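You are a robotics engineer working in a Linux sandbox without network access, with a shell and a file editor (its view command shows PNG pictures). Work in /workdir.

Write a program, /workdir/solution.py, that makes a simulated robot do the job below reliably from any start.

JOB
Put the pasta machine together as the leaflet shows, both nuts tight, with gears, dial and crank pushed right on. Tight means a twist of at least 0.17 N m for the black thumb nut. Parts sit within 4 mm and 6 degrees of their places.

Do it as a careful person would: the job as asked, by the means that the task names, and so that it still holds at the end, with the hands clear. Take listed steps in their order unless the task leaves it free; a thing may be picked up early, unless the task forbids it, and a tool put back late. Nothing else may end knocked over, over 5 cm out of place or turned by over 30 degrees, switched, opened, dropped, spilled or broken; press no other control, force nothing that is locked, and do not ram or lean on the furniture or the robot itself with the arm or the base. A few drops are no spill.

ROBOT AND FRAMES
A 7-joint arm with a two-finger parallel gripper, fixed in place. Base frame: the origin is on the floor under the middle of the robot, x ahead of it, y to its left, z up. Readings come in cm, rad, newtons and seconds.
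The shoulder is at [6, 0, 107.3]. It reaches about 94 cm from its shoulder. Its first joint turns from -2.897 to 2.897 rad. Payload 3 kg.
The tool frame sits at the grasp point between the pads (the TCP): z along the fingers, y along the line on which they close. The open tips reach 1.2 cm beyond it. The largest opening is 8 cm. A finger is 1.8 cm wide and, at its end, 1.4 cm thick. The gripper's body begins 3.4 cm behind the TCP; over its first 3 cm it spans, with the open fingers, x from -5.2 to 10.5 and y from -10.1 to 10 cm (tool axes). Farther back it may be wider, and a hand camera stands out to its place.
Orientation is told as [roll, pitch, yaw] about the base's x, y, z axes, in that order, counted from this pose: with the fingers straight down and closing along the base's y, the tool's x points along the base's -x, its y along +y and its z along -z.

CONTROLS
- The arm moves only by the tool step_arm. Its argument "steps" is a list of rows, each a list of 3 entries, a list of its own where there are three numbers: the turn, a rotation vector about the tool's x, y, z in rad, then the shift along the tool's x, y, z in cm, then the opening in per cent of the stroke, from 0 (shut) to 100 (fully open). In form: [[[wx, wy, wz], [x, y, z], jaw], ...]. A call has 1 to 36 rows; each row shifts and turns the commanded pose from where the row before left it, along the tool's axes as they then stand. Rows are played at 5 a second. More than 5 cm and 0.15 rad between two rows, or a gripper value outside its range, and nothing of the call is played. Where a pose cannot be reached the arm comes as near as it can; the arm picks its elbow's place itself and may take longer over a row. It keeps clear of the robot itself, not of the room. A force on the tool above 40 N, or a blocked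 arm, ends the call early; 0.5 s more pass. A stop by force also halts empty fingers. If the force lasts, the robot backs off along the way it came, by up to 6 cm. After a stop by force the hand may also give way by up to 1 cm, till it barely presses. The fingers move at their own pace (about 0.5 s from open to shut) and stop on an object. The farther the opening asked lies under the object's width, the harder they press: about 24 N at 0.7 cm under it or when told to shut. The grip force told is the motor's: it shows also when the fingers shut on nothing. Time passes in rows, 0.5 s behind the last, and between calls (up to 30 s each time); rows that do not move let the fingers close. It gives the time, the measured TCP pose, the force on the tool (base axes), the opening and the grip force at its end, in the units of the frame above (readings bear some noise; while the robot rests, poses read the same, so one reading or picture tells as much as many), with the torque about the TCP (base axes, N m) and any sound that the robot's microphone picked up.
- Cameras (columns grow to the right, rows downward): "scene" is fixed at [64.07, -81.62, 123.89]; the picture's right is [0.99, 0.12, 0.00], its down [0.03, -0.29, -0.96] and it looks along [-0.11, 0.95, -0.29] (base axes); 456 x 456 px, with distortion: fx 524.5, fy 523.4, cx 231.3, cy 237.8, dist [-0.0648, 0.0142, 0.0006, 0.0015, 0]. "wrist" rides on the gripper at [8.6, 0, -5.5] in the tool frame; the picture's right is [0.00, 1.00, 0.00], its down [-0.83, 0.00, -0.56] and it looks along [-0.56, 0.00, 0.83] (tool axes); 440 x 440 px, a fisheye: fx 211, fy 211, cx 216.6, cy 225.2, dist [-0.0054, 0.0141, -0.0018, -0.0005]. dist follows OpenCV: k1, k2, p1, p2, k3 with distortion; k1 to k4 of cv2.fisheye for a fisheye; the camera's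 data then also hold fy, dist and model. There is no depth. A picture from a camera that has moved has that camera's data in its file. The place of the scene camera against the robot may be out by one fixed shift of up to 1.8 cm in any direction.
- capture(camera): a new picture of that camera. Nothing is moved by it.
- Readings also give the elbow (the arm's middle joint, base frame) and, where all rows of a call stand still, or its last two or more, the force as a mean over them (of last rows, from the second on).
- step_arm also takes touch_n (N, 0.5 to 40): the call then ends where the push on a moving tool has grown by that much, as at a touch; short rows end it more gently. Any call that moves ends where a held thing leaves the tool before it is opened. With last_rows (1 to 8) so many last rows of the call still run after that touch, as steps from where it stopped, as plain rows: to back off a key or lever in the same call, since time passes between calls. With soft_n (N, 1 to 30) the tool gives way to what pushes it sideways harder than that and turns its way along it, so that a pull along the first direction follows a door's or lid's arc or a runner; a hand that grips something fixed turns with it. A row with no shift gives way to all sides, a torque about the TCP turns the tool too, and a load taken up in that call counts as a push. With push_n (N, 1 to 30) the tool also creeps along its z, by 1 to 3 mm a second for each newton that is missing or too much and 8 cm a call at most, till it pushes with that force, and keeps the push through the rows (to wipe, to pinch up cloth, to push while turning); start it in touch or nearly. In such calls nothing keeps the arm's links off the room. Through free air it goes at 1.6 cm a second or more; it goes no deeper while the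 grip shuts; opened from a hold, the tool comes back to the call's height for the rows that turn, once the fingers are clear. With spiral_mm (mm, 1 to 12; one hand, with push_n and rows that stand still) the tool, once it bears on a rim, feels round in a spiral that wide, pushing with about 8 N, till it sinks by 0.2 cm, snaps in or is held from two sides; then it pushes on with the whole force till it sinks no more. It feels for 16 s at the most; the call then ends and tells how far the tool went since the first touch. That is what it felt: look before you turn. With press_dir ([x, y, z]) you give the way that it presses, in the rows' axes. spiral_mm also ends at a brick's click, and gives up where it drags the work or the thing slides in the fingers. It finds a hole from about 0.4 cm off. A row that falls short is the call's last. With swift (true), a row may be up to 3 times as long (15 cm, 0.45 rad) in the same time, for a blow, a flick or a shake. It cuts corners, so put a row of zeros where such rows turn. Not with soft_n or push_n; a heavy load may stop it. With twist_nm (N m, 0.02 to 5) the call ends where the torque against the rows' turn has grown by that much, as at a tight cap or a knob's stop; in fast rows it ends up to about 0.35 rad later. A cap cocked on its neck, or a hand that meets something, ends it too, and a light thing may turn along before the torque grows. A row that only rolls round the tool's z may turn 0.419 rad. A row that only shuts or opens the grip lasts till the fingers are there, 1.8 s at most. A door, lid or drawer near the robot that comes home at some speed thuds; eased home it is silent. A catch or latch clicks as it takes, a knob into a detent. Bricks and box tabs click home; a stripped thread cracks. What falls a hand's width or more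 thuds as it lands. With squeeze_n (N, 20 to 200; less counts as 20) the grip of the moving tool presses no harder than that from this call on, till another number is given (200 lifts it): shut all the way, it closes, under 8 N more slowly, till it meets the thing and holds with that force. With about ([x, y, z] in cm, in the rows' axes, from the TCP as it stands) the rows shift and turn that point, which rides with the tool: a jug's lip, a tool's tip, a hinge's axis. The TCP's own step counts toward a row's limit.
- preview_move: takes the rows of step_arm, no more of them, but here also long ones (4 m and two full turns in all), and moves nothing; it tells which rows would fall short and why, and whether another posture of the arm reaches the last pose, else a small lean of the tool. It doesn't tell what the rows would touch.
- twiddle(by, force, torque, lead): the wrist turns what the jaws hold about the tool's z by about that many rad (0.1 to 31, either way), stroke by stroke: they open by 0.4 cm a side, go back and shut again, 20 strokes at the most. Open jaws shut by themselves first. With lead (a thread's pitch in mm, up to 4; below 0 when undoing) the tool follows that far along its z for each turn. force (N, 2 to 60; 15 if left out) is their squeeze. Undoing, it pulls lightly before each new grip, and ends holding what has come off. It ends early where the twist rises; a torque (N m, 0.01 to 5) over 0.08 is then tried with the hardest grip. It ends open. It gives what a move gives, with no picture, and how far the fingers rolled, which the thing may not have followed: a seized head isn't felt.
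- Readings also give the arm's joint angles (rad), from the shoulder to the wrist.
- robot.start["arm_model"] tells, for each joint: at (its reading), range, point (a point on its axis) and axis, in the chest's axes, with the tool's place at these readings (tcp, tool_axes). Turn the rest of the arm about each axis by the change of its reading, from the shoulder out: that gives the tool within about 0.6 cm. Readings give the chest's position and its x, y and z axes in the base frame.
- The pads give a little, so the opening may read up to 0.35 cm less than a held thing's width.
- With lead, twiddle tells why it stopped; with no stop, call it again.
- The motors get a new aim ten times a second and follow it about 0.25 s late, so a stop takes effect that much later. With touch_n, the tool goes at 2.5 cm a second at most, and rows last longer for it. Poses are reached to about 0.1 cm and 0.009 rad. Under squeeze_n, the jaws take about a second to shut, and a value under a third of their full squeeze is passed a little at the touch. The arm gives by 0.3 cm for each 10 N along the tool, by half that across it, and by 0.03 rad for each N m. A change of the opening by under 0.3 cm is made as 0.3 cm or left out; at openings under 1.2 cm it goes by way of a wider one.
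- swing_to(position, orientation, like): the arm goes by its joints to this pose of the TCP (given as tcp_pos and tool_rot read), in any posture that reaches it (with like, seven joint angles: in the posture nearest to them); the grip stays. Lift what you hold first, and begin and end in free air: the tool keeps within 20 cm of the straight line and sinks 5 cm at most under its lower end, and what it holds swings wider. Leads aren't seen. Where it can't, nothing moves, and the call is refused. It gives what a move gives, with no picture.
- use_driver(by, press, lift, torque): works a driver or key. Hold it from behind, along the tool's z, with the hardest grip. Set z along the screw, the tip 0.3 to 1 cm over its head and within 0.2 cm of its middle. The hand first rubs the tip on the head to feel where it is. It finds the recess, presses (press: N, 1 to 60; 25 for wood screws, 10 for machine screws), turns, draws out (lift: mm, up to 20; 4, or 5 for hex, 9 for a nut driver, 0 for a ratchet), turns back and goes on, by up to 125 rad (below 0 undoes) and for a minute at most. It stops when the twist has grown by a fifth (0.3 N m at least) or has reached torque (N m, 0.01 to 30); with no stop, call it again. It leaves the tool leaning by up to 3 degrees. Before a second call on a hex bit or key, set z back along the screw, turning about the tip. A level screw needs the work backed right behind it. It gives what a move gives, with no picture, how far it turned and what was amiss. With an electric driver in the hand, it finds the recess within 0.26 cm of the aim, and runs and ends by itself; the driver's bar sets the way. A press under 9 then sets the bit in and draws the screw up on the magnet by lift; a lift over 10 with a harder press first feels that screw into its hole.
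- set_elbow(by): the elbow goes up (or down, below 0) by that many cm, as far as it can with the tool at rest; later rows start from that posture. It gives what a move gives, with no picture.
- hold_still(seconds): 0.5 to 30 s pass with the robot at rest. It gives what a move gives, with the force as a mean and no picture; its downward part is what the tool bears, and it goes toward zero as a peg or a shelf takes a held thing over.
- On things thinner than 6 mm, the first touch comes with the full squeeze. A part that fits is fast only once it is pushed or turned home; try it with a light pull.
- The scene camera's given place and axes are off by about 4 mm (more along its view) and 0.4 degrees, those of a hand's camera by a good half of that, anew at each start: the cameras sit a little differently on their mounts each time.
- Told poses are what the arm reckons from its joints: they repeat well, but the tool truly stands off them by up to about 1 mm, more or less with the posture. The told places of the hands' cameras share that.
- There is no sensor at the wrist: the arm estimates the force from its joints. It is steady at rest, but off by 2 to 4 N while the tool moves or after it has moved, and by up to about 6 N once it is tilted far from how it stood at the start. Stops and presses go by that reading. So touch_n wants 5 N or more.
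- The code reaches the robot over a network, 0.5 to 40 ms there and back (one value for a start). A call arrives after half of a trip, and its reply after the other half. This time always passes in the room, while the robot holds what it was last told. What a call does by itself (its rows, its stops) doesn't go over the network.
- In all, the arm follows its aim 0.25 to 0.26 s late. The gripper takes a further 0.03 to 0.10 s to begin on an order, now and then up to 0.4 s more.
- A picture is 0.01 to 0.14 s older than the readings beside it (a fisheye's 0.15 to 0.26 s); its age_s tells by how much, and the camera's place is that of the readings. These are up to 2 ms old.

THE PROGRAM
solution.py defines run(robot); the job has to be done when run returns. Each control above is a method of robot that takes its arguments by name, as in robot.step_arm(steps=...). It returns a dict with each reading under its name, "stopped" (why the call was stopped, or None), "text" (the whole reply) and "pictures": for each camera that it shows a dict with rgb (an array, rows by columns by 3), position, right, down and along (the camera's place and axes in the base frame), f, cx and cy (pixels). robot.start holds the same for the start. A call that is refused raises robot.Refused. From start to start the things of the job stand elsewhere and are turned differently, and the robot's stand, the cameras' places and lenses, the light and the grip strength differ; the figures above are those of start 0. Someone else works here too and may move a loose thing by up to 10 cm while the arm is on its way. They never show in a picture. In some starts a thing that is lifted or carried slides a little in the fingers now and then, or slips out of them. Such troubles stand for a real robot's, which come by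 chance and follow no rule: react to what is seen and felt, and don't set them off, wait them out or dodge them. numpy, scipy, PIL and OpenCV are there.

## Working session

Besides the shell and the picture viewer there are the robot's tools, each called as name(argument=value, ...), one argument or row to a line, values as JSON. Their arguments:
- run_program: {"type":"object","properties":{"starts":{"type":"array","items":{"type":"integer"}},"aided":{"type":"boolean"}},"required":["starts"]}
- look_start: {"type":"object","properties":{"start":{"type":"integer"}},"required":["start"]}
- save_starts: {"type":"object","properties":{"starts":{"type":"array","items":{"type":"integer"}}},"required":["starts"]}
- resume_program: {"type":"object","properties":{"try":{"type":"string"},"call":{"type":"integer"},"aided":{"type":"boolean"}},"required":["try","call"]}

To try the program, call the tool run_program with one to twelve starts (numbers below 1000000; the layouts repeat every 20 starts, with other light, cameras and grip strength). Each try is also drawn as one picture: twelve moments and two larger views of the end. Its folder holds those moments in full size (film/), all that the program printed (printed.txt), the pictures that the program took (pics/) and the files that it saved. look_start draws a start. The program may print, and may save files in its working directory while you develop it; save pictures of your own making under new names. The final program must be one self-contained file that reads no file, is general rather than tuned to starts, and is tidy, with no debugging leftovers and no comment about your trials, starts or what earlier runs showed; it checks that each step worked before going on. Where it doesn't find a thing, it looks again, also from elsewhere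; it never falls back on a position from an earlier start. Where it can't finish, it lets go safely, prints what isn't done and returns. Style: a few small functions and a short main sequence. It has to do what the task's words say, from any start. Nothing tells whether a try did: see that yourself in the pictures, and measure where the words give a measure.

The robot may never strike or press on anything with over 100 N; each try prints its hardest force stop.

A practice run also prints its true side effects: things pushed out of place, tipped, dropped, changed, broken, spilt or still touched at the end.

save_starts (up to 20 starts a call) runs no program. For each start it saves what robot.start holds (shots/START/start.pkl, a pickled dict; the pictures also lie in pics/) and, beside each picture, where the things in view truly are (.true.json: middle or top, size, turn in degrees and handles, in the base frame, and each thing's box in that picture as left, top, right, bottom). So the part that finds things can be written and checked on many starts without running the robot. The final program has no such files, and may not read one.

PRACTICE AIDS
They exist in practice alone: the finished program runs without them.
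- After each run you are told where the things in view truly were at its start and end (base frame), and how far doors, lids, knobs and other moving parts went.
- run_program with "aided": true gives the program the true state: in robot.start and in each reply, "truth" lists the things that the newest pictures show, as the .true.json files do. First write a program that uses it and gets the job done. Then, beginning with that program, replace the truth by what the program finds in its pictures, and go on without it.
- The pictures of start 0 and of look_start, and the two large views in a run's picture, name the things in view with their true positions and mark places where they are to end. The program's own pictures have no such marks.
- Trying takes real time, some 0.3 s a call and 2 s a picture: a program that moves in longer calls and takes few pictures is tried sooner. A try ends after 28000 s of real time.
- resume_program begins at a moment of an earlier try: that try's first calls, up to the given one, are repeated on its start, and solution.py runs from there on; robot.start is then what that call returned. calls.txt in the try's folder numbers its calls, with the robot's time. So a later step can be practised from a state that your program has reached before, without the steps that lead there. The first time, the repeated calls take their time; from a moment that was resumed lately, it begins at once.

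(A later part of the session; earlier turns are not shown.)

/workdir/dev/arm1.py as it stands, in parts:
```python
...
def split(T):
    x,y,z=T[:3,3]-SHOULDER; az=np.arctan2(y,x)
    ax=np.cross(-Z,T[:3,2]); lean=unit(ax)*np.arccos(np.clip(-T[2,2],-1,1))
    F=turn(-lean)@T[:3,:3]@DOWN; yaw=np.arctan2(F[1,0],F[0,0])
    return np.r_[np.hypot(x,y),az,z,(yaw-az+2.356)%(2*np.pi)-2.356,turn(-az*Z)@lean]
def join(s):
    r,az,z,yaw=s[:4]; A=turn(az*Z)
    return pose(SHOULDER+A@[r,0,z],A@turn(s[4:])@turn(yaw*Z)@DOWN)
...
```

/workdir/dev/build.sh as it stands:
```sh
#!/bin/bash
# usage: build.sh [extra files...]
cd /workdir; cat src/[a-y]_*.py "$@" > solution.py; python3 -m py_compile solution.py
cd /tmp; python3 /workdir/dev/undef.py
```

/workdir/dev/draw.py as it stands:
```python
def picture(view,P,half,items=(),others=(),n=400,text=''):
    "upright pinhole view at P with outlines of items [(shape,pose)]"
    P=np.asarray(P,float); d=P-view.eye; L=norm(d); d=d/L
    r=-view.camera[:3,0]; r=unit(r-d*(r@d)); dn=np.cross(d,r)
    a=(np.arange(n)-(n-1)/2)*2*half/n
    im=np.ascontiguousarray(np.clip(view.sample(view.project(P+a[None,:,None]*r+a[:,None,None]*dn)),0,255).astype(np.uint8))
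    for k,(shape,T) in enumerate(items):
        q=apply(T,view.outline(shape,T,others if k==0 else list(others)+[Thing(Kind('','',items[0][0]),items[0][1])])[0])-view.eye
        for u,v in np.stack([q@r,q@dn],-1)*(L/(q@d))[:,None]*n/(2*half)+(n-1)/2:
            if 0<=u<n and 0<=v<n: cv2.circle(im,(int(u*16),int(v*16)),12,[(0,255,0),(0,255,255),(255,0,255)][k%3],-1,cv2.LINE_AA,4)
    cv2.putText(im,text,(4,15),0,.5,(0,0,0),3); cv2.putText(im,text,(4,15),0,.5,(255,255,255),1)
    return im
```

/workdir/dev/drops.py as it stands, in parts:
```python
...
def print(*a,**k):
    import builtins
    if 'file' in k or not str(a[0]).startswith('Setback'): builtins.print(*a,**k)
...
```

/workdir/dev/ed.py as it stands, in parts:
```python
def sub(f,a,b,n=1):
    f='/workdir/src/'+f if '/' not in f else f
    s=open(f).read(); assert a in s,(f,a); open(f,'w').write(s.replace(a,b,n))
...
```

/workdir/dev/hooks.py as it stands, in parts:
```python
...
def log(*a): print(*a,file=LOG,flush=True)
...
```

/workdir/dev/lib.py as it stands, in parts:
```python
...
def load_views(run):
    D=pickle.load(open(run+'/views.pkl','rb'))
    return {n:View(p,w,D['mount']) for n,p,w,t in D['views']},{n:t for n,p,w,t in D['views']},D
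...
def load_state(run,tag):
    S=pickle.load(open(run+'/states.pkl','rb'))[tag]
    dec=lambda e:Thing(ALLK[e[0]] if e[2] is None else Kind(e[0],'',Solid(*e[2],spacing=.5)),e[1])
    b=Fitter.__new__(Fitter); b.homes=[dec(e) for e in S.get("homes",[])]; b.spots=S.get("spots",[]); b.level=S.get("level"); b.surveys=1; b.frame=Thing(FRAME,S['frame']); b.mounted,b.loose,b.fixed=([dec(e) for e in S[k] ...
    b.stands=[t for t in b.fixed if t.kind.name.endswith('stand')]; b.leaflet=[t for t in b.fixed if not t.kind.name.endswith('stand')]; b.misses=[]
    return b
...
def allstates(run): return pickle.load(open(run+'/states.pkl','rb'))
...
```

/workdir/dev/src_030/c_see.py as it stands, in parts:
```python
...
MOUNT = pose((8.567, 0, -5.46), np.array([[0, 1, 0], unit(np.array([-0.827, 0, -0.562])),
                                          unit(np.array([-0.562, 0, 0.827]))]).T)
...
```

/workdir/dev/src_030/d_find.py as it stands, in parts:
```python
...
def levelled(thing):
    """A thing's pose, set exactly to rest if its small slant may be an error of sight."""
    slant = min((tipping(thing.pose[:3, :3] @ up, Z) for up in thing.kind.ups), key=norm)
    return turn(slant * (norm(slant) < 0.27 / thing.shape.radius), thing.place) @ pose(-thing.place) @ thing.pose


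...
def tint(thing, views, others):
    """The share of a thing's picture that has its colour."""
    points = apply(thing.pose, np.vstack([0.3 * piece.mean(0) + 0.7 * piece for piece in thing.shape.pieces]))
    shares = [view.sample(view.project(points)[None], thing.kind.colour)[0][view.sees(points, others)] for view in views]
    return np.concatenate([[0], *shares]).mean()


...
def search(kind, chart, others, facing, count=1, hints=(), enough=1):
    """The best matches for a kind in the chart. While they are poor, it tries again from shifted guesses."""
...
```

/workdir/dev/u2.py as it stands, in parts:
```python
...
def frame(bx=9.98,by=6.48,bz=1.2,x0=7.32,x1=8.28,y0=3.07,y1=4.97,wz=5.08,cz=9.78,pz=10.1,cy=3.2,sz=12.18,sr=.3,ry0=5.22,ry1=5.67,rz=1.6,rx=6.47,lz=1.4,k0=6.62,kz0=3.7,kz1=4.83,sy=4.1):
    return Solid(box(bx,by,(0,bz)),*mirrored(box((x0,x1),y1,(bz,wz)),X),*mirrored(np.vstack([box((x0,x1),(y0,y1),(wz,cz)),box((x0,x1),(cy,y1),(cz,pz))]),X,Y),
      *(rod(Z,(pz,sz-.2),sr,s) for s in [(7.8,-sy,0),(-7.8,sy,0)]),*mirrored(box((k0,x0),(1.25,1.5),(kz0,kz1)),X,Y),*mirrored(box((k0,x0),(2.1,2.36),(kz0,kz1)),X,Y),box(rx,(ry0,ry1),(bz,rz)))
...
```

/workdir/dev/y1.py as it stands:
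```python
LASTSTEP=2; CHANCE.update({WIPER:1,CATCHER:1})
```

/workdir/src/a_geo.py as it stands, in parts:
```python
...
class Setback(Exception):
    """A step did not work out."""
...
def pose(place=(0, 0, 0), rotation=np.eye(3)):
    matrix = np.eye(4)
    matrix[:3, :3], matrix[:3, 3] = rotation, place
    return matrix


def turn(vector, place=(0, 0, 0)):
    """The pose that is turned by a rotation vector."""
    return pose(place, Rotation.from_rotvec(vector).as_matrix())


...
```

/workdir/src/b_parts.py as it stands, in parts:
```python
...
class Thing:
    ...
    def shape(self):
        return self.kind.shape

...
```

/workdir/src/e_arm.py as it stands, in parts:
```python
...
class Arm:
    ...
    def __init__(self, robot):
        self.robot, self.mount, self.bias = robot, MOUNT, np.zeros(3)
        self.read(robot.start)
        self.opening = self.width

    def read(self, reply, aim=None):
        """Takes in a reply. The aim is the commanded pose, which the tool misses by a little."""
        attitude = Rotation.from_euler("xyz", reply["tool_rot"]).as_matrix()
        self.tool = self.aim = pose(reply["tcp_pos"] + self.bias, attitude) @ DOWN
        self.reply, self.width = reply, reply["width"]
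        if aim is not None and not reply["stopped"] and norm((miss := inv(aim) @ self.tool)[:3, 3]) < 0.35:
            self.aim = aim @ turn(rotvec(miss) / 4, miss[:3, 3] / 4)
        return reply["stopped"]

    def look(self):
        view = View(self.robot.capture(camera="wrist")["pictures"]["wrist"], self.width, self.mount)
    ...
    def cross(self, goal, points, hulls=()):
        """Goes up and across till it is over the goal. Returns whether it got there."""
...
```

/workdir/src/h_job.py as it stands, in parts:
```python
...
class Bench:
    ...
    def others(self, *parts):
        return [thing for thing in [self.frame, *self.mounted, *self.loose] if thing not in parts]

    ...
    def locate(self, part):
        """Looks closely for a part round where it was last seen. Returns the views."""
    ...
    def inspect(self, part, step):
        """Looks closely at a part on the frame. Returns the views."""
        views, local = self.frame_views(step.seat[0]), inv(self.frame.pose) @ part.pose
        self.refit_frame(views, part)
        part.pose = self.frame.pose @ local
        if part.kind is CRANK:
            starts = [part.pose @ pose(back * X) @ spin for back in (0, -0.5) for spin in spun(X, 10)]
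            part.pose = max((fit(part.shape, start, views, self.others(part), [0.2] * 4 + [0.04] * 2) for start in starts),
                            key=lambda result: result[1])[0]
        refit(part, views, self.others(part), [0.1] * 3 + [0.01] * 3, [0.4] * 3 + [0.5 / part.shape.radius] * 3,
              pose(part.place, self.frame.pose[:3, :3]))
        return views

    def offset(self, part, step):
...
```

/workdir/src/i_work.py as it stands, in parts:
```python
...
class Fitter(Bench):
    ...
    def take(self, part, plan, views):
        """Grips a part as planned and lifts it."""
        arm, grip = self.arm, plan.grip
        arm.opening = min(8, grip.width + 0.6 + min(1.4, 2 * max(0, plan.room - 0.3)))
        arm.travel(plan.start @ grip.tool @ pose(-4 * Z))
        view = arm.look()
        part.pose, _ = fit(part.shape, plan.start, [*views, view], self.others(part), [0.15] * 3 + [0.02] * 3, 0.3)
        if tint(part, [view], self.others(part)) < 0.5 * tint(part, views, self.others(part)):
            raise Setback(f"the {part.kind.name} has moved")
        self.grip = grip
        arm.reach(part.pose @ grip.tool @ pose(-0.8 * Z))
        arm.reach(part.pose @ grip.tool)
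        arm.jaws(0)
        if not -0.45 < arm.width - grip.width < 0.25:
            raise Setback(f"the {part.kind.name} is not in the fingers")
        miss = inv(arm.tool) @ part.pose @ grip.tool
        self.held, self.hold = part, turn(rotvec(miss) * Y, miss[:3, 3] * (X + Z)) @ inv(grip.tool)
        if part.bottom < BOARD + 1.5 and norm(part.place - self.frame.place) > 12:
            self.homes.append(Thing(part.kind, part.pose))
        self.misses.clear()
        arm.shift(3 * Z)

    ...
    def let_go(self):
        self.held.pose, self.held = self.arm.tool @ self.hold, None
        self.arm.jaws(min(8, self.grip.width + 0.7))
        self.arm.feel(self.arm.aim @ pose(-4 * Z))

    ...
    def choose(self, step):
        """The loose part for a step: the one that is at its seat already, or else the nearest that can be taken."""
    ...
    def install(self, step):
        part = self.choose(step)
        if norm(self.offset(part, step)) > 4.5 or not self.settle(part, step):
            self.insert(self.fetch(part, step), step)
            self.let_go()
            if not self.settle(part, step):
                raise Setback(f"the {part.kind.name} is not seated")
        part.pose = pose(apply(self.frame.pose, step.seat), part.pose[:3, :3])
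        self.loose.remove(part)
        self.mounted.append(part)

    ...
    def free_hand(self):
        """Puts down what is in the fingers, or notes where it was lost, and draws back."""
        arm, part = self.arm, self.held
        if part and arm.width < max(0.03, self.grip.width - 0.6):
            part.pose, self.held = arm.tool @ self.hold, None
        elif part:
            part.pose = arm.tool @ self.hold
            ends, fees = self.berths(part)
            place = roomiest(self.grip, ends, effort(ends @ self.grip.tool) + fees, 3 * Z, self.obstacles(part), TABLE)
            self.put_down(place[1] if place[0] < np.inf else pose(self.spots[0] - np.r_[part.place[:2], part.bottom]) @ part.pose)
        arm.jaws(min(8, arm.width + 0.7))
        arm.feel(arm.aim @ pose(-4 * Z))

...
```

```bash
cd /workdir; python3 - <<'E'
import re,glob,collections
R=collections.defaultdict(list)
for f in glob.glob('runs/02[3-9]*/log.txt')+glob.glob('runs/032*/log.txt'):
    cur=None
    for l in open(f):
        m=re.match(r' plan (.*) w ([\d.]+) ',l)
        if m: cur=(m[1],m[2])
        if l.startswith(' detour w'): cur=(cur and cur[0],l.split()[2]+'d')
        m=re.search(r'\] w ([\d.]+) ([\d.]+)',l)
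        if m and cur and float(m[2])>15 and float(m[1])>0.02: R[cur].append(float(m[1]))
import numpy as np
for k,v in sorted(R.items(),key=str): print(k,len(v),np.percentile(v,[0,5,50,100]))
E
cat > dev/t29.py <<'E'
exec(open('/workdir/dev/lib.py').read())
import collections
R=collections.defaultdict(list)
for run in sorted(glob.glob('runs/029*')):
    S=allstates(run); V,T,D=load_views(run)
    for i in range(17):
        b=load_state(run,i+1); p=b.mounted[-1]; ns=[n for n in sorted(V) if n<S[i+1]['call']][-2:]
        R[i,p.kind.name].append(round(float(tint(p,[V[n] for n in ns],b.others(p))),2))
for k,v in R.items(): print(k,v)
E
python3 dev/t29.py
```

```text
('cover', '5.2') 88 [1.35 5.11 5.14 5.19]
('crank', '1.57') 42 [1.48 1.48 1.5  1.53]
('dial', '3.2') 42 [3.1   3.1   3.115 3.16 ]
('flour catcher', '0.15') 78 [0.26 0.26 0.27 0.28]
('flour catcher', '0.75') 69 [0.85 0.85 0.87 0.89]
('gear', '1.5') 100 [1.44  1.44  1.475 1.49 ]
('hopper', '0.28') 7 [0.27 0.27 0.27 0.27]
('hopper', '4.8') 61 [4.77 4.77 4.77 4.82]
('lower bearing', '1.1') 377 [1.03 1.03 1.06 7.18]
('lower bearing', '7.2d') 31 [7.08 7.1  7.1  7.12]
('roller', '2.5') 175 [2.4  2.41 2.42 2.46]
('thumb nut', '2.55') 873 [2.29  2.316 2.37  2.42 ]
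('thumb nut', '2.55d') 43 [2.37 2.37 2.37 2.52]
('upper bearing', '1.1') 166 [1.   1.   1.01 1.04]
('wiper', '0.4') 328 [0.3  0.3  0.31 2.1 ]
(0, 'flour catcher') [0.62, 0.66, 0.69, 0.68, 0.64, 0.64]
(1, 'wiper') [0.7, 0.77, 0.77, 0.72, 0.42, 0.85]
(2, 'wiper') [0.71, 0.7, 0.69, 0.73, 0.43, 0.75]
(3, 'lower bearing') [0.73, 0.74, 0.78, 0.79, 0.72, 0.75]
(4, 'lower bearing') [0.71, 0.74, 0.74, 0.76, 0.69, 0.73]
(5, 'roller') [0.7, 0.82, 0.82, 0.81, 0.88, 0.83]
(6, 'roller') [0.71, 0.82, 0.77, 0.82, 0.83, 0.84]
(7, 'upper bearing') [0.91, 0.84, 0.91, 0.85, 0.87, 0.88]
(8, 'upper bearing') [0.44, 0.57, 0.49, 0.44, 0.47, 0.46]
(9, 'cover') [0.86, 0.89, 0.82, 0.84, 0.9, 0.76]
(10, 'thumb nut') [0.98, 0.99, 0.97, 0.97, 0.97, 0.98]
(11, 'thumb nut') [0.87, 0.99, 0.92, 0.92, 0.83, 0.85]
(12, 'hopper') [0.9, 0.91, 0.89, 0.87, 0.9, 0.88]
(13, 'gear') [0.77, 0.9, 0.89, 0.75, 0.78, 0.78]
(14, 'gear') [0.73, 0.99, 0.76, 0.86, 0.89, 0.82]
(15, 'dial') [0.95, 0.93, 0.93, 0.94, 0.74, 0.87]
(16, 'crank') [0.91, 0.94, 0.94, 0.96, 0.93, 0.93]
```

```bash
cd /workdir; python3 - <<'E'
exec(open('/workdir/dev/ed.py').read())
sub('e_arm.py','''        self.robot, self.mount, self.bias = robot, MOUNT, np.zeros(3)
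''','''        self.robot, self.mount, self.bias = robot, MOUNT, np.zeros(3)
        self.least = 0      # a narrower opening than this means that the held part is gone
''')
sub('e_arm.py','''        return reply["stopped"]

    def look''','''        if self.least > max(0, self.width):
            self.least = 0
            raise Setback("the part has slipped out of the fingers")
        return reply["stopped"]

    def look''')
sub('i_work.py','''        if not -0.45 < arm.width - grip.width < 0.25:
            raise Setback(f"the {part.kind.name} is not in the fingers")
''','''        if not max(0.12, grip.width - 0.45) < arm.width < grip.width + 0.25:
            raise Setback(f"the {part.kind.name} is not in the fingers")
        arm.least = max(0.06, grip.width - 0.8)
''')
sub('i_work.py','''        self.held.pose, self.held = self.arm.tool @ self.hold, None
''','''        self.held.pose, self.held, self.arm.least = self.arm.tool @ self.hold, None, 0
''')
sub('i_work.py','''        if part and arm.width < max(0.03, self.grip.width - 0.6):
            part.pose, self.held = arm.tool @ self.hold, None
''','''        if part and not arm.least:
            part.pose, part.score, self.held = arm.tool @ self.hold, 0, None
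''')
sub('i_work.py','''        part = self.choose(step)
        if norm''','''        part = self.choose(step)
        if not part.score:
            self.locate(part)
        if norm''')
sub('h_job.py','''              pose(part.place, self.frame.pose[:3, :3]))
''','''              pose(part.place, self.frame.pose[:3, :3]))
        part.score *= min(1, 0.3 + 2 * tint(part, views, self.others(part)))
''')
sub('d_find.py','''    return turn(slant * (norm(slant) < 0.27 / thing.shape.radius), thing.place) @ pose(-thing.place) @ thing.pose
''','''    small = norm(np.cross(slant @ thing.pose[:3, :3], thing.shape.corners), axis=1).max() < 0.27
    return turn(slant * small, thing.place) @ pose(-thing.place) @ thing.pose
''')
E
echo 'CHANCE.update({WIPER:.35,CATCHER:.4})' > dev/y1.py; dev/build.sh dev/draw.py dev/hooks.py dev/drops.py dev/y1.py | grep -v 'RND\|RESUME'
```

```text
(no output)
```

run_program(
  starts=[202,203,204,205,209,214,217,218],
  aided=true,
)

```text
start 202: the program ran to its end; ended at 2435 s after 934 calls; force stops 0; side effects: none; picture: runs/033_start202/film.png
truly, at the start (base frame, cm): pasta machine frame middle [37.0, 32.5, 80.6], turned -21.0 degrees; lower bearing middle [18.3, 54.2, 76.5], turned -176.0 degrees; upper bearing middle [13.1, 71.2, 76.5], turned 134.0 degrees; roller wiper middle [22.6, 61.5, 76.4], turned -45.0 degrees; pasta roller middle [69.7, 13.5, 76.9], turned -146.0 degrees; brass gear middle [51.0, 10.5, 76.9], turned 119.0 degrees; lower bearing middle [10.5, 44.5, 76.5], turned -96.0 degrees; upper bearing middle [22.3, 50.6, 76.5], turned -45.0 degrees; roller wiper middle [26.2, 65.1, 76.4], turned -45.0 degrees; pasta roller middle [74.8, 16.6, 76.9], turned -146.0 degrees; brass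 gear middle [54.1, 5.4, 76.9], turned 119.0 degrees; thickness dial middle [5.4, 51.9, 77.2], turned 133.0 degrees; pasta crank middle [10.6, 60.0, 76.9], turned -135.0 degrees; roller cover middle [61.4, 10.7, 76.4], turned -58.0 degrees; feed hopper middle [56.2, 40.7, 77.2], turned -45.0 degrees; flour catcher middle [44.5, 52.3, 76.6], turned -45.0 degrees
truly, at the end (base frame, cm): pasta machine frame middle [36.9, 32.4, 80.6], turned -22.0 degrees; lower bearing middle [44.2, 29.5, 80.7], turned 158.0 degrees; upper bearing middle [29.7, 35.3, 83.2], turned 158.0 degrees; pasta roller middle [36.5, 31.1, 81.9], turned -112.0 degrees; brass gear middle [46.4, 30.2, 81.9], turned -111.0 degrees; lower bearing middle [29.7, 35.3, 80.7], turned 158.0 degrees; upper bearing middle [44.2, 29.5, 83.2], turned 158.0 degrees; roller wiper middle [36.2, 30.7, 79.4], turned -22.0 degrees; pasta roller middle [37.5, 33.7, 81.9], turned -111.0 degrees; brass gear middle [45.3, 27.6, 81.9], turned -112.0 degrees; thickness dial middle [28.1, 37.3, 81.9], turned 69.0 degrees; pasta crank middle [25.1, 35.8, 79.4], turned -139.0 degrees; roller cover middle [36.9, 32.4, 84.8], turned -21.0 degrees; feed hopper middle [36.9, 32.6, 86.3], turned -21.0 degrees; flour catcher middle [36.8, 32.0, 77.0], turned -22.0 degrees; black thumb nut middle [39.1, 31.1, 83.7], turned -53.0 degrees
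DONE [11]

start 203: the program ran to its end; ended at 1128 s after 422 calls; force stops 0; side effects: none; picture: runs/033_start203/film.png
truly, at the start (base frame, cm): pasta machine frame middle [51.8, 31.6, 80.6], turned -45.0 degrees; lower bearing middle [27.2, 49.9, 76.5], turned -37.0 degrees; upper bearing middle [12.2, 56.2, 76.5], turned -24.0 degrees; roller wiper middle [36.1, 65.1, 76.4], turned -37.0 degrees; pasta roller middle [80.7, 16.0, 76.9], turned -141.0 degrees; brass gear middle [62.3, 11.3, 76.9], turned 124.0 degrees; lower bearing middle [31.6, 46.6, 76.5], turned -37.0 degrees; upper bearing middle [33.4, 57.4, 76.5], turned -43.0 degrees; roller wiper middle [39.2, 69.1, 76.4], turned -37.0 degrees; pasta roller middle [85.4, 19.7, 76.9], turned -141.0 degrees; brass gear middle [65.9, 6.5, 76.9], turned 124.0 degrees; thickness dial middle [20.4, 53.1, 77.2], turned 146.0 degrees; pasta crank middle [24.5, 61.9, 76.9], turned -127.0 degrees; roller cover middle [72.7, 12.5, 76.4], turned -53.0 degrees; feed hopper middle [70.4, 40.7, 77.2], turned -45.0 degrees; flour catcher middle [58.7, 52.3, 76.6], turned -45.0 degrees
truly, at the end (base frame, cm): pasta machine frame middle [51.7, 31.6, 80.6], turned -44.0 degrees; lower bearing middle [46.1, 37.0, 80.7], turned 136.0 degrees; upper bearing middle [12.5, 56.2, 76.5], turned -23.0 degrees; roller wiper middle [53.0, 32.9, 79.4], turned -44.0 degrees; pasta roller middle [80.7, 16.0, 76.9], turned -141.0 degrees; brass gear middle [62.3, 11.3, 76.9], turned 124.0 degrees; lower bearing middle [32.3, 36.7, 75.3], turned 179.0 degrees; upper bearing middle [33.7, 57.7, 76.5], turned -42.0 degrees; roller wiper middle [50.4, 30.3, 79.4], turned -44.0 degrees; pasta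 roller middle [85.4, 19.7, 76.9], turned -141.0 degrees; brass gear middle [65.9, 6.5, 76.9], turned 124.0 degrees; thickness dial middle [20.8, 53.2, 77.2], turned 69.0 degrees; pasta crank middle [24.7, 62.0, 76.9], turned -126.0 degrees; roller cover middle [72.7, 12.5, 76.4], turned -53.0 degrees; feed hopper middle [70.4, 40.7, 77.2], turned -45.0 degrees; flour catcher middle [51.4, 31.3, 77.0], turned -44.0 degrees
DONE [4]

start 204: the program ran to its end; ended at 2108 s after 753 calls; force stops 0; side effects: none; picture: runs/033_start204/film.png
truly, at the start (base frame, cm): pasta machine frame middle [47.3, 33.7, 80.6], turned -44.0 degrees; lower bearing middle [25.1, 53.4, 76.5], turned 157.0 degrees; upper bearing middle [23.1, 71.0, 76.5], turned -69.0 degrees; roller wiper middle [31.4, 61.7, 76.4], turned -49.0 degrees; pasta roller middle [71.8, 17.3, 76.9], turned -133.0 degrees; brass gear middle [54.2, 10.2, 76.9], turned 132.0 degrees; lower bearing middle [23.1, 44.6, 76.5], turned -49.0 degrees; upper bearing middle [32.3, 50.8, 76.5], turned 111.0 degrees; roller wiper middle [35.2, 65.0, 76.4], turned -49.0 degrees; pasta roller middle [76.0, 21.6, 76.9], turned -133.0 degrees; brass gear middle [58.4, 5.9, 76.9], turned 131.0 degrees; thickness dial middle [13.5, 53.3, 77.2], turned 132.0 degrees; pasta crank middle [19.3, 61.0, 76.9], turned -139.0 degrees; roller cover middle [64.3, 12.7, 76.4], turned -45.0 degrees; feed hopper middle [63.3, 40.7, 77.2], turned -45.0 degrees; flour catcher middle [51.6, 52.3, 76.6], turned -45.0 degrees
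truly, at the end (base frame, cm): pasta machine frame middle [47.2, 33.7, 80.6], turned -44.0 degrees; lower bearing middle [52.8, 28.3, 80.7], turned 136.0 degrees; upper bearing middle [52.8, 28.3, 83.2], turned 136.0 degrees; pasta roller middle [46.3, 32.7, 81.9], turned 46.0 degrees; brass gear middle [54.9, 28.1, 81.9], turned -134.0 degrees; lower bearing middle [41.6, 39.2, 80.7], turned 136.0 degrees; upper bearing middle [41.6, 39.2, 83.2], turned -44.0 degrees; roller wiper middle [46.0, 32.4, 79.4], turned -44.0 degrees; pasta roller middle [48.1, 34.8, 81.9], turned -134.0 degrees; brass gear middle [53.1, 26.1, 81.9], turned 46.0 degrees; thickness dial middle [33.9, 47.1, 75.9], turned 123.0 degrees; pasta crank middle [39.0, 43.6, 75.3], turned -166.0 degrees; roller cover middle [47.2, 33.8, 84.8], turned -44.0 degrees; feed hopper middle [47.2, 33.8, 86.2], turned -44.0 degrees; flour catcher middle [47.0, 33.5, 77.0], turned -44.0 degrees; black thumb nut middle [50.0, 25.3, 85.8], turned -110.0 degrees
DONE [15, 16]

start 205: the program ran to its end; ended at 784 s after 331 calls; force stops 0; side effects: none; picture: runs/033_start205/film.png
truly, at the start (base frame, cm): pasta machine frame middle [48.5, 34.2, 80.6], turned -63.0 degrees; lower bearing middle [13.7, 55.1, 76.5], turned -108.0 degrees; upper bearing middle [22.6, 66.7, 76.5], turned -117.0 degrees; roller wiper middle [34.4, 61.4, 76.4], turned -40.0 degrees; pasta roller middle [78.8, 17.3, 76.9], turned -133.0 degrees; brass gear middle [61.2, 10.2, 76.9], turned 132.0 degrees; lower bearing middle [27.6, 40.7, 76.5], turned 173.0 degrees; upper bearing middle [32.0, 59.4, 76.5], turned -116.0 degrees; roller wiper middle [37.6, 65.2, 76.4], turned -40.0 degrees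; pasta roller middle [83.1, 21.6, 76.9], turned -133.0 degrees; brass gear middle [65.5, 5.9, 76.9], turned 132.0 degrees; thickness dial middle [18.2, 50.1, 77.2], turned 138.0 degrees; pasta crank middle [22.6, 58.7, 76.9], turned -130.0 degrees; roller cover middle [71.4, 12.7, 76.4], turned -45.0 degrees; feed hopper middle [75.4, 39.4, 77.2], turned 137.0 degrees; flour catcher middle [58.7, 52.3, 76.6], turned -45.0 degrees
truly, at the end (base frame, cm): pasta machine frame middle [48.3, 34.1, 80.6], turned -64.0 degrees; lower bearing middle [51.8, 27.2, 80.7], turned 116.0 degrees; upper bearing middle [22.6, 66.7, 76.5], turned -117.0 degrees; roller wiper middle [50.0, 35.0, 79.4], turned -64.0 degrees; pasta roller middle [47.2, 33.6, 81.9], turned 26.0 degrees; brass gear middle [61.2, 10.2, 76.9], turned 67.0 degrees; lower bearing middle [44.9, 41.2, 80.7], turned -64.0 degrees; upper bearing middle [32.0, 59.4, 76.5], turned -116.0 degrees; roller wiper middle [46.7, 33.4, 79.4], turned -64.0 degrees; pasta roller middle [49.6, 34.7, 81.9], turned -154.0 degrees; brass gear middle [65.5, 5.9, 76.9], turned 178.0 degrees; thickness dial middle [18.2, 50.1, 77.2], turned 78.0 degrees; pasta crank middle [22.6, 58.7, 76.9], turned -130.0 degrees; roller cover middle [71.4, 12.7, 76.4], turned -45.0 degrees; feed hopper middle [75.4, 39.4, 77.2], turned 137.0 degrees; flour catcher middle [48.0, 34.0, 77.0], turned -64.0 degrees
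DONE [6]

start 209: the program ran to its end; ended at 2081 s after 720 calls; force stops 0; side effects: none; picture: runs/033_start209/film.png
truly, at the start (base frame, cm): pasta machine frame middle [42.5, 48.1, 80.6], turned -44.0 degrees; lower bearing middle [14.7, 58.1, 76.5], turned -43.0 degrees; upper bearing middle [18.9, 53.5, 76.5], turned -23.0 degrees; roller wiper middle [25.3, 72.2, 76.4], turned -43.0 degrees; pasta roller middle [69.0, 28.0, 76.9], turned -133.0 degrees; brass gear middle [51.5, 20.6, 76.9], turned 132.0 degrees; lower bearing middle [1.9, 64.7, 76.5], turned -154.0 degrees; upper bearing middle [24.3, 64.8, 76.5], turned -26.0 degrees; roller wiper middle [28.7, 75.9, 76.4], turned -43.0 degrees; pasta roller middle [73.2, 32.3, 76.9], turned -133.0 degrees; brass gear middle [55.8, 16.4, 76.9], turned 132.0 degrees; thickness dial middle [8.3, 62.1, 77.2], turned 136.0 degrees; pasta crank middle [13.3, 70.3, 76.9], turned -133.0 degrees; roller cover middle [61.6, 23.3, 76.4], turned -44.0 degrees; feed hopper middle [63.2, 50.2, 77.2], turned -50.0 degrees; flour catcher middle [48.1, 62.9, 76.6], turned -45.0 degrees
truly, at the end (base frame, cm): pasta machine frame middle [42.4, 47.8, 80.6], turned -46.0 degrees; lower bearing middle [36.9, 53.5, 80.7], turned 134.0 degrees; upper bearing middle [47.8, 42.3, 83.2], turned -46.0 degrees; pasta roller middle [41.3, 47.0, 81.9], turned -135.0 degrees; brass gear middle [49.9, 42.0, 81.9], turned -136.0 degrees; lower bearing middle [47.8, 42.3, 80.7], turned 134.0 degrees; upper bearing middle [36.9, 53.5, 83.2], turned 134.0 degrees; roller wiper middle [41.1, 46.6, 79.4], turned -46.0 degrees; pasta roller middle [43.2, 48.9, 81.9], turned -136.0 degrees; brass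 gear middle [48.0, 40.2, 81.9], turned 45.0 degrees; thickness dial middle [21.5, 50.6, 75.9], turned 159.0 degrees; pasta crank middle [13.3, 70.3, 76.9], turned -133.0 degrees; roller cover middle [42.4, 47.9, 84.8], turned -46.0 degrees; feed hopper middle [42.4, 47.9, 86.2], turned -46.0 degrees; flour catcher middle [42.2, 47.6, 77.0], turned -46.0 degrees; black thumb nut middle [44.9, 39.4, 85.8], turned -34.0 degrees
DONE [11, 15, 16]

start 214: the program ran to its end; ended at 125 s after 41 calls; force stops 0; side effects: none; picture: runs/033_start214/film.png
truly, at the start (base frame, cm): pasta machine frame middle [44.0, -0.5, 80.6], turned -101.0 degrees; lower bearing middle [31.5, 27.5, 76.4], turned 86.0 degrees; upper bearing middle [48.5, 25.7, 76.5], turned -90.0 degrees; roller wiper middle [54.7, 26.7, 76.4], turned -91.0 degrees; pasta roller middle [56.6, -37.1, 76.9], turned 177.0 degrees; brass gear middle [39.8, -28.2, 76.9], turned 82.0 degrees; lower bearing middle [31.6, 17.6, 76.5], turned 132.0 degrees; upper bearing middle [46.6, 19.3, 76.5], turned -91.0 degrees; roller wiper middle [59.7, 26.6, 76.4], turned -91.0 degrees; pasta roller middle [62.6, -37.6, 76.9], turned 177.0 degrees; brass gear middle [39.3, -34.2, 76.9], turned 81.0 degrees; thickness dial middle [35.8, 32.3, 77.2], turned 84.0 degrees; pasta crank middle [45.2, 34.2, 76.9], turned 179.0 degrees; roller cover middle [48.3, -34.4, 76.4], turned -95.0 degrees; feed hopper middle [66.3, -13.0, 77.2], turned 88.0 degrees; flour catcher middle [63.5, 5.5, 76.6], turned -90.0 degrees
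truly, at the end (base frame, cm): pasta machine frame middle [44.0, -0.5, 80.6], turned -101.0 degrees; lower bearing middle [31.5, 27.5, 76.4], turned 86.0 degrees; upper bearing middle [48.5, 25.7, 76.5], turned -90.0 degrees; roller wiper middle [54.7, 26.7, 76.4], turned -91.0 degrees; pasta roller middle [56.6, -37.1, 76.9], turned 177.0 degrees; brass gear middle [39.8, -28.2, 76.9], turned 82.0 degrees; lower bearing middle [31.6, 17.6, 76.5], turned 132.0 degrees; upper bearing middle [46.6, 19.3, 76.5], turned -91.0 degrees; roller wiper middle [59.7, 26.6, 76.4], turned -91.0 degrees; pasta roller middle [62.6, -37.6, 76.9], turned 177.0 degrees; brass gear middle [39.3, -34.2, 76.9], turned 81.0 degrees; thickness dial middle [35.8, 32.3, 77.2], turned 84.0 degrees; pasta crank middle [45.2, 34.2, 76.9], turned 179.0 degrees; roller cover middle [48.3, -34.4, 76.4], turned -95.0 degrees; feed hopper middle [66.3, -13.0, 77.2], turned 88.0 degrees; flour catcher middle [63.5, 5.5, 76.6], turned -90.0 degrees
b.attempt(b.survey)
                 ^^^^^^^^^^^^^^^^^^^^^^^^^^^^^^^^^^^^^^^^^^^^^^^
AssertionError

start 217: the program ran to its end; ended at 2580 s after 894 calls; force stops 0; side effects: none; picture: runs/033_start217/film.png
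truly, at the start (base frame, cm): pasta machine frame middle [36.2, 40.7, 80.6], turned -44.0 degrees; lower bearing middle [2.6, 65.8, 76.5], turned -102.0 degrees; upper bearing middle [18.7, 63.8, 76.5], turned -40.0 degrees; roller wiper middle [22.3, 71.2, 76.4], turned -40.0 degrees; pasta roller middle [66.1, 24.2, 76.9], turned -137.0 degrees; brass gear middle [48.1, 18.4, 76.9], turned 128.0 degrees; lower bearing middle [13.7, 53.4, 76.5], turned 177.0 degrees; upper bearing middle [24.8, 60.6, 76.5], turned 41.0 degrees; roller wiper middle [25.5, 75.0, 76.4], turned -40.0 degrees; pasta roller middle [70.7, 28.2, 76.9], turned -137.0 degrees; brass gear middle [52.0, 13.8, 76.9], turned 128.0 degrees; thickness dial middle [6.0, 60.1, 77.2], turned 137.0 degrees; pasta crank middle [10.5, 68.6, 76.9], turned -130.0 degrees; roller cover middle [58.4, 20.2, 76.4], turned -49.0 degrees; feed hopper middle [56.2, 47.7, 77.2], turned -45.0 degrees; flour catcher middle [44.5, 59.4, 76.6], turned -45.0 degrees
truly, at the end (base frame, cm): pasta machine frame middle [35.9, 40.4, 80.6], turned -46.0 degrees; lower bearing middle [41.4, 34.8, 80.7], turned 134.0 degrees; upper bearing middle [41.4, 34.8, 83.2], turned -46.0 degrees; pasta roller middle [35.1, 39.4, 81.9], turned -136.0 degrees; brass gear middle [41.8, 32.5, 81.9], turned 44.0 degrees; lower bearing middle [30.5, 46.0, 80.7], turned -46.0 degrees; upper bearing middle [30.5, 46.0, 83.2], turned 134.0 degrees; roller wiper middle [34.7, 39.2, 79.4], turned -46.0 degrees; pasta roller middle [36.9, 41.3, 81.9], turned -136.0 degrees; brass gear middle [43.5, 34.4, 81.9], turned -136.0 degrees; thickness dial middle [30.0, 48.5, 81.9], turned -139.0 degrees; pasta crank middle [26.5, 48.4, 79.4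], turned 159.0 degrees; roller cover middle [35.9, 40.3, 84.8], turned -46.0 degrees; feed hopper middle [36.0, 40.3, 86.2], turned -46.0 degrees; flour catcher middle [35.7, 40.3, 77.0], turned -46.0 degrees; black thumb nut middle [33.4, 48.8, 85.8], turned 101.0 degrees
DONE [13]

start 218: the program ran to its end; ended at 991 s after 388 calls; force stops 0; side effects: none; picture: runs/033_start218/film.png
truly, at the start (base frame, cm): pasta machine frame middle [46.3, 34.8, 80.6], turned -42.0 degrees; lower bearing middle [20.2, 47.4, 76.5], turned 142.0 degrees; upper bearing middle [23.8, 74.7, 76.5], turned 73.0 degrees; roller wiper middle [33.2, 65.1, 76.4], turned -45.0 degrees; pasta roller middle [75.3, 20.9, 76.9], turned -133.0 degrees; brass gear middle [57.7, 13.7, 76.9], turned 132.0 degrees; lower bearing middle [24.8, 58.2, 76.5], turned -44.0 degrees; upper bearing middle [26.8, 51.8, 76.5], turned 44.0 degrees; roller wiper middle [36.8, 68.6, 76.4], turned -45.0 degrees; pasta roller middle [79.5, 25.1, 76.9], turned -133.0 degrees; brass gear middle [61.9, 9.5, 76.9], turned 132.0 degrees; thickness dial middle [16.0, 55.4, 77.2], turned 132.0 degrees; pasta crank middle [21.2, 63.5, 76.9], turned -135.0 degrees; roller cover middle [67.9, 16.3, 76.4], turned -45.0 degrees; feed hopper middle [66.8, 44.2, 77.2], turned -45.0 degrees; flour catcher middle [55.2, 55.9, 76.6], turned -45.0 degrees
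truly, at the end (base frame, cm): pasta machine frame middle [46.3, 34.8, 80.6], turned -42.0 degrees; lower bearing middle [40.4, 40.1, 80.7], turned 139.0 degrees; upper bearing middle [40.4, 40.0, 83.2], turned 139.0 degrees; pasta roller middle [45.4, 33.8, 81.9], turned 48.0 degrees; brass gear middle [57.6, 13.7, 76.9], turned 134.0 degrees; lower bearing middle [52.1, 29.7, 80.7], turned -42.0 degrees; upper bearing middle [49.0, 17.3, 75.7], turned -90.0 degrees; roller wiper middle [45.1, 33.5, 79.4], turned -41.0 degrees; pasta roller middle [47.2, 35.9, 81.9], turned -132.0 degrees; brass gear middle [61.9, 9.4, 76.9], turned 134.0 degrees; thickness dial middle [16.0, 55.4, 77.2], turned 128.0 degrees; pasta crank middle [21.2, 63.5, 76.9], turned -135.0 degrees; roller cover middle [67.8, 16.2, 76.4], turned -45.0 degrees; feed hopper middle [66.8, 44.2, 77.2], turned -45.0 degrees; flour catcher middle [46.1, 34.6, 77.0], turned -42.0 degrees; black thumb nut middle [62.2, 3.0, 75.4], turned 66.0 degrees
DONE [8]
```

```bash
cd /workdir; cat > dev/story.sh <<'E'
#!/bin/bash
# story.sh run [from step] [to step]: events without moves
awk "/^STEP ${2:-0} /,/^STEP $((${3:-${2:-99}}+1)) /" runs/$1/log.txt | grep -v '^   [0-9]' | grep -v 'CHECKPOINT\|^ track\|^ lacking\|^ plan [a-z]' | sed 's/TRUE frame.*|/T/; s/; the commanded.*//; s/  */ /g; s/\[ /[/g; s/ real.*//; s/array//g' | uniq | cut -c1-170
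E
cat > dev/drops.sh <<'E'
#!/bin/bash
# one line for each step with a drop or setback
for R in "$@"; do echo "== $R"; python3 - $R/log.txt <<'P'
import sys,re
steps=re.split(r'\nSTEP ',open(sys.argv[1]).read())
for s in steps:
    ev=[re.sub(r'; the comm.*|the |\s+(?=\])|(?<=\[)\s+','',l.strip()[8:])[:42] for l in s.split('\n') if l.startswith((' SETBACK',' DROPPED')) and 'TEST' not in l]
    if ev: print(' ',s.split(' real')[0][:18],'FAILED' if ' FAILED' in s else 'ok','|'.join(re.sub(' +',' ',e) for e in ev)[:260])
P
done
E
chmod +x dev/*.sh; dev/drops.sh runs/033*; cat runs/033_start214/log.txt | grep -v '^   [0-9]' | head -20
```

```text
== runs/033_start202
  0 flour catcher ok flour catcher at [-0.07 -8.81 3.58]
  2 wiper ok wiper at [-20.04 25.26 8.39]|part has slipped out of fingers
  3 lower bearing ok lower bearing at [-26.88 1.99 8.16]|part has slipped out of fingers
  5 roller ok roller is not seated
  7 upper bearing ok upper bearing has moved
  9 cover ok frame is not where it was|frame is not where it was
  10 thumb nut ok something is in way|thumb nut at [20.59 -11.84 11.72]|part has slipped out of fingers
  11 thumb nut FAILED something is in way|thumb nut at [2.04 1.08 17.1]|part has slipped out of fingers|thumb nut can't be gripped as it lies|thumb nut can't be gripped as it lies|thumb nut is not where it was
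  14 gear ok gear is not in fingers|gear does not sit in fingers as it should|gear does not sit in fingers as it should|gear does not sit in fingers as it should
  15 dial ok dial at [-15.7 1.65 8.57]|part has slipped out of fingers
  16 crank ok crank at [-22.12 7.3 7.26]|part has slipped out of fingers
== runs/033_start203
  0 flour catcher ok flour catcher at [-1.1 -5.37 17.28]|part has slipped out of fingers|flour catcher is not where it was|flour catcher can't be gripped as it lies|flour catcher can't be gripped as it lies
  1 wiper ok wiper at [-30.36 12.59 8.17]|part has slipped out of fingers
  3 lower bearing ok lower bearing at [-21.2 -2.43 8.22]|part has slipped out of fingers|something is in way
  4 lower bearing FAILED something is in way|something is in way|something is in way|something is in way|something is in way
== runs/033_start204
  8 upper bearing ok part has slipped out of fingers
  10 thumb nut ok thumb nut at [23.91 -8.14 9.67]|part has slipped out of fingers
  11 thumb nut ok thumb nut at [16.32 -0.3 13.78]|part has slipped out of fingers
  14 gear ok gear at [21.81 -5.69 8.21]|part has slipped out of fingers
  15 dial FAILED dial at [-14.06 1.81 8.07]|part has slipped out of fingers|something is in way|something is in way|something is in way|something is in way
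  16 crank FAILED crank at [-15.43 3.64 7.54]|part has slipped out of fingers|crank can't be gripped as it lies|crank can't be gripped as it lies|crank can't be gripped as it lies|crank can't be gripped as it lies
== runs/033_start205
  0 flour catcher ok flour catcher at [-7.23 13.87 19.99]|part has slipped out of fingers
  2 wiper ok wiper at [-32.58 4.17 22.62]|part has slipped out of fingers
  6 roller FAILED roller at [-0.11 2. 12.58]|part has slipped out of fingers|roller can't be gripped as it lies|roller can't be gripped as it lies|roller can't be gripped as it lies|roller can't be gripped as it lies
== runs/033_start209
  1 wiper ok wiper at [0.1 1.78 14.8]|part has slipped out of fingers
  5 roller ok roller at [15.67 3.48 15.19]|part has slipped out of fingers
  11 thumb nut FAILED thumb nut at [0.48 4.47 16.65]|part has slipped out of fingers|thumb nut is not where it was|thumb nut can't be gripped as it lies|thumb nut can't be gripped as it lies|thumb nut is not where it was
  15 dial FAILED dial at [-25.09 -5.02 8.43]|part has slipped out of fingers|something is in way|something is in way|something is in way|something is in way|something is in way|something is in way|something is in way
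  16 crank FAILED part has slipped out of fingers|crank is not where it was|crank can't be gripped as it lies|crank can't be gripped as it lies|crank can't be gripped as it lies
== runs/033_start214
     2 t12 18  [ 37. ok stopped in row 16: arm was blocked (arm ne|stopped in row 2: arm was blocked (arm nea|arm can't get there|arm can't get there|arm can't get there
== runs/033_start217
  0 flour catcher ok flour catcher at [3.29 -8.36 6.85]|part has slipped out of fingers
  4 lower bearing ok lower bearing at [0.97 2.25 17.36]|part has slipped out of fingers|lower bearing has moved
  6 roller ok roller at [21.87 12.9 8.52]|part has slipped out of fingers
  9 cover ok frame is not where it was|cover at [9.63 2.15 16.37]|part has slipped out of fingers
  11 thumb nut ok thumb nut at [-15.45 -10.59 1.9]
  12 hopper ok hopper at [7.5 15.74 11.01]|part has slipped out of fingers
  13 gear FAILED gear at [18.34 -0.15 8.2]|part has slipped out of fingers|something is in way|gear is not seated|gear can't be gripped as it lies|gear can't be gripped as it lies
  14 gear ok gear has moved|gear can't be gripped as it lies|gear is not where it was|gear at [10.83 -1.73 8.28]
  15 dial ok dial at [-35.54 -7.41 6.48]|part has slipped out of fingers
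  16 crank ok crank at [-20.29 3.69 7.76]|part has slipped out of fingers
== runs/033_start218
  2 wiper ok wiper at [-0.13 -1.75 13.03]|part has slipped out of fingers
  7 upper bearing ok upper bearing at [-13.82 0.61 14.72]|part has slipped out of fingers|upper bearing has moved
  8 upper bearing FAILED upper bearing has moved|upper bearing has moved|upper bearing can't be gripped as it lies|upper bearing can't be gripped as it lies|upper bearing can't be gripped as it lies
 SETBACK stopped in row 16: the arm was blocked (arm near the robot's body); the commanded pose is now the measured one
 SETBACK stopped in row 2: the arm was blocked (arm near the robot's body); the commanded pose is now the measured one
 SETBACK the arm can't get there
 SETBACK the arm can't get there
 SETBACK the arm can't get there
Traceback (most recent call last):
  File "solution.py", line 1517, in run
    else: assert b.attempt(b.find_frame) and b.attempt(b.survey)
                 ^^^^^^^^^^^^^^^^^^^^^^^^^^^^^^^^^^^^^^^^^^^^^^^
AssertionError
```

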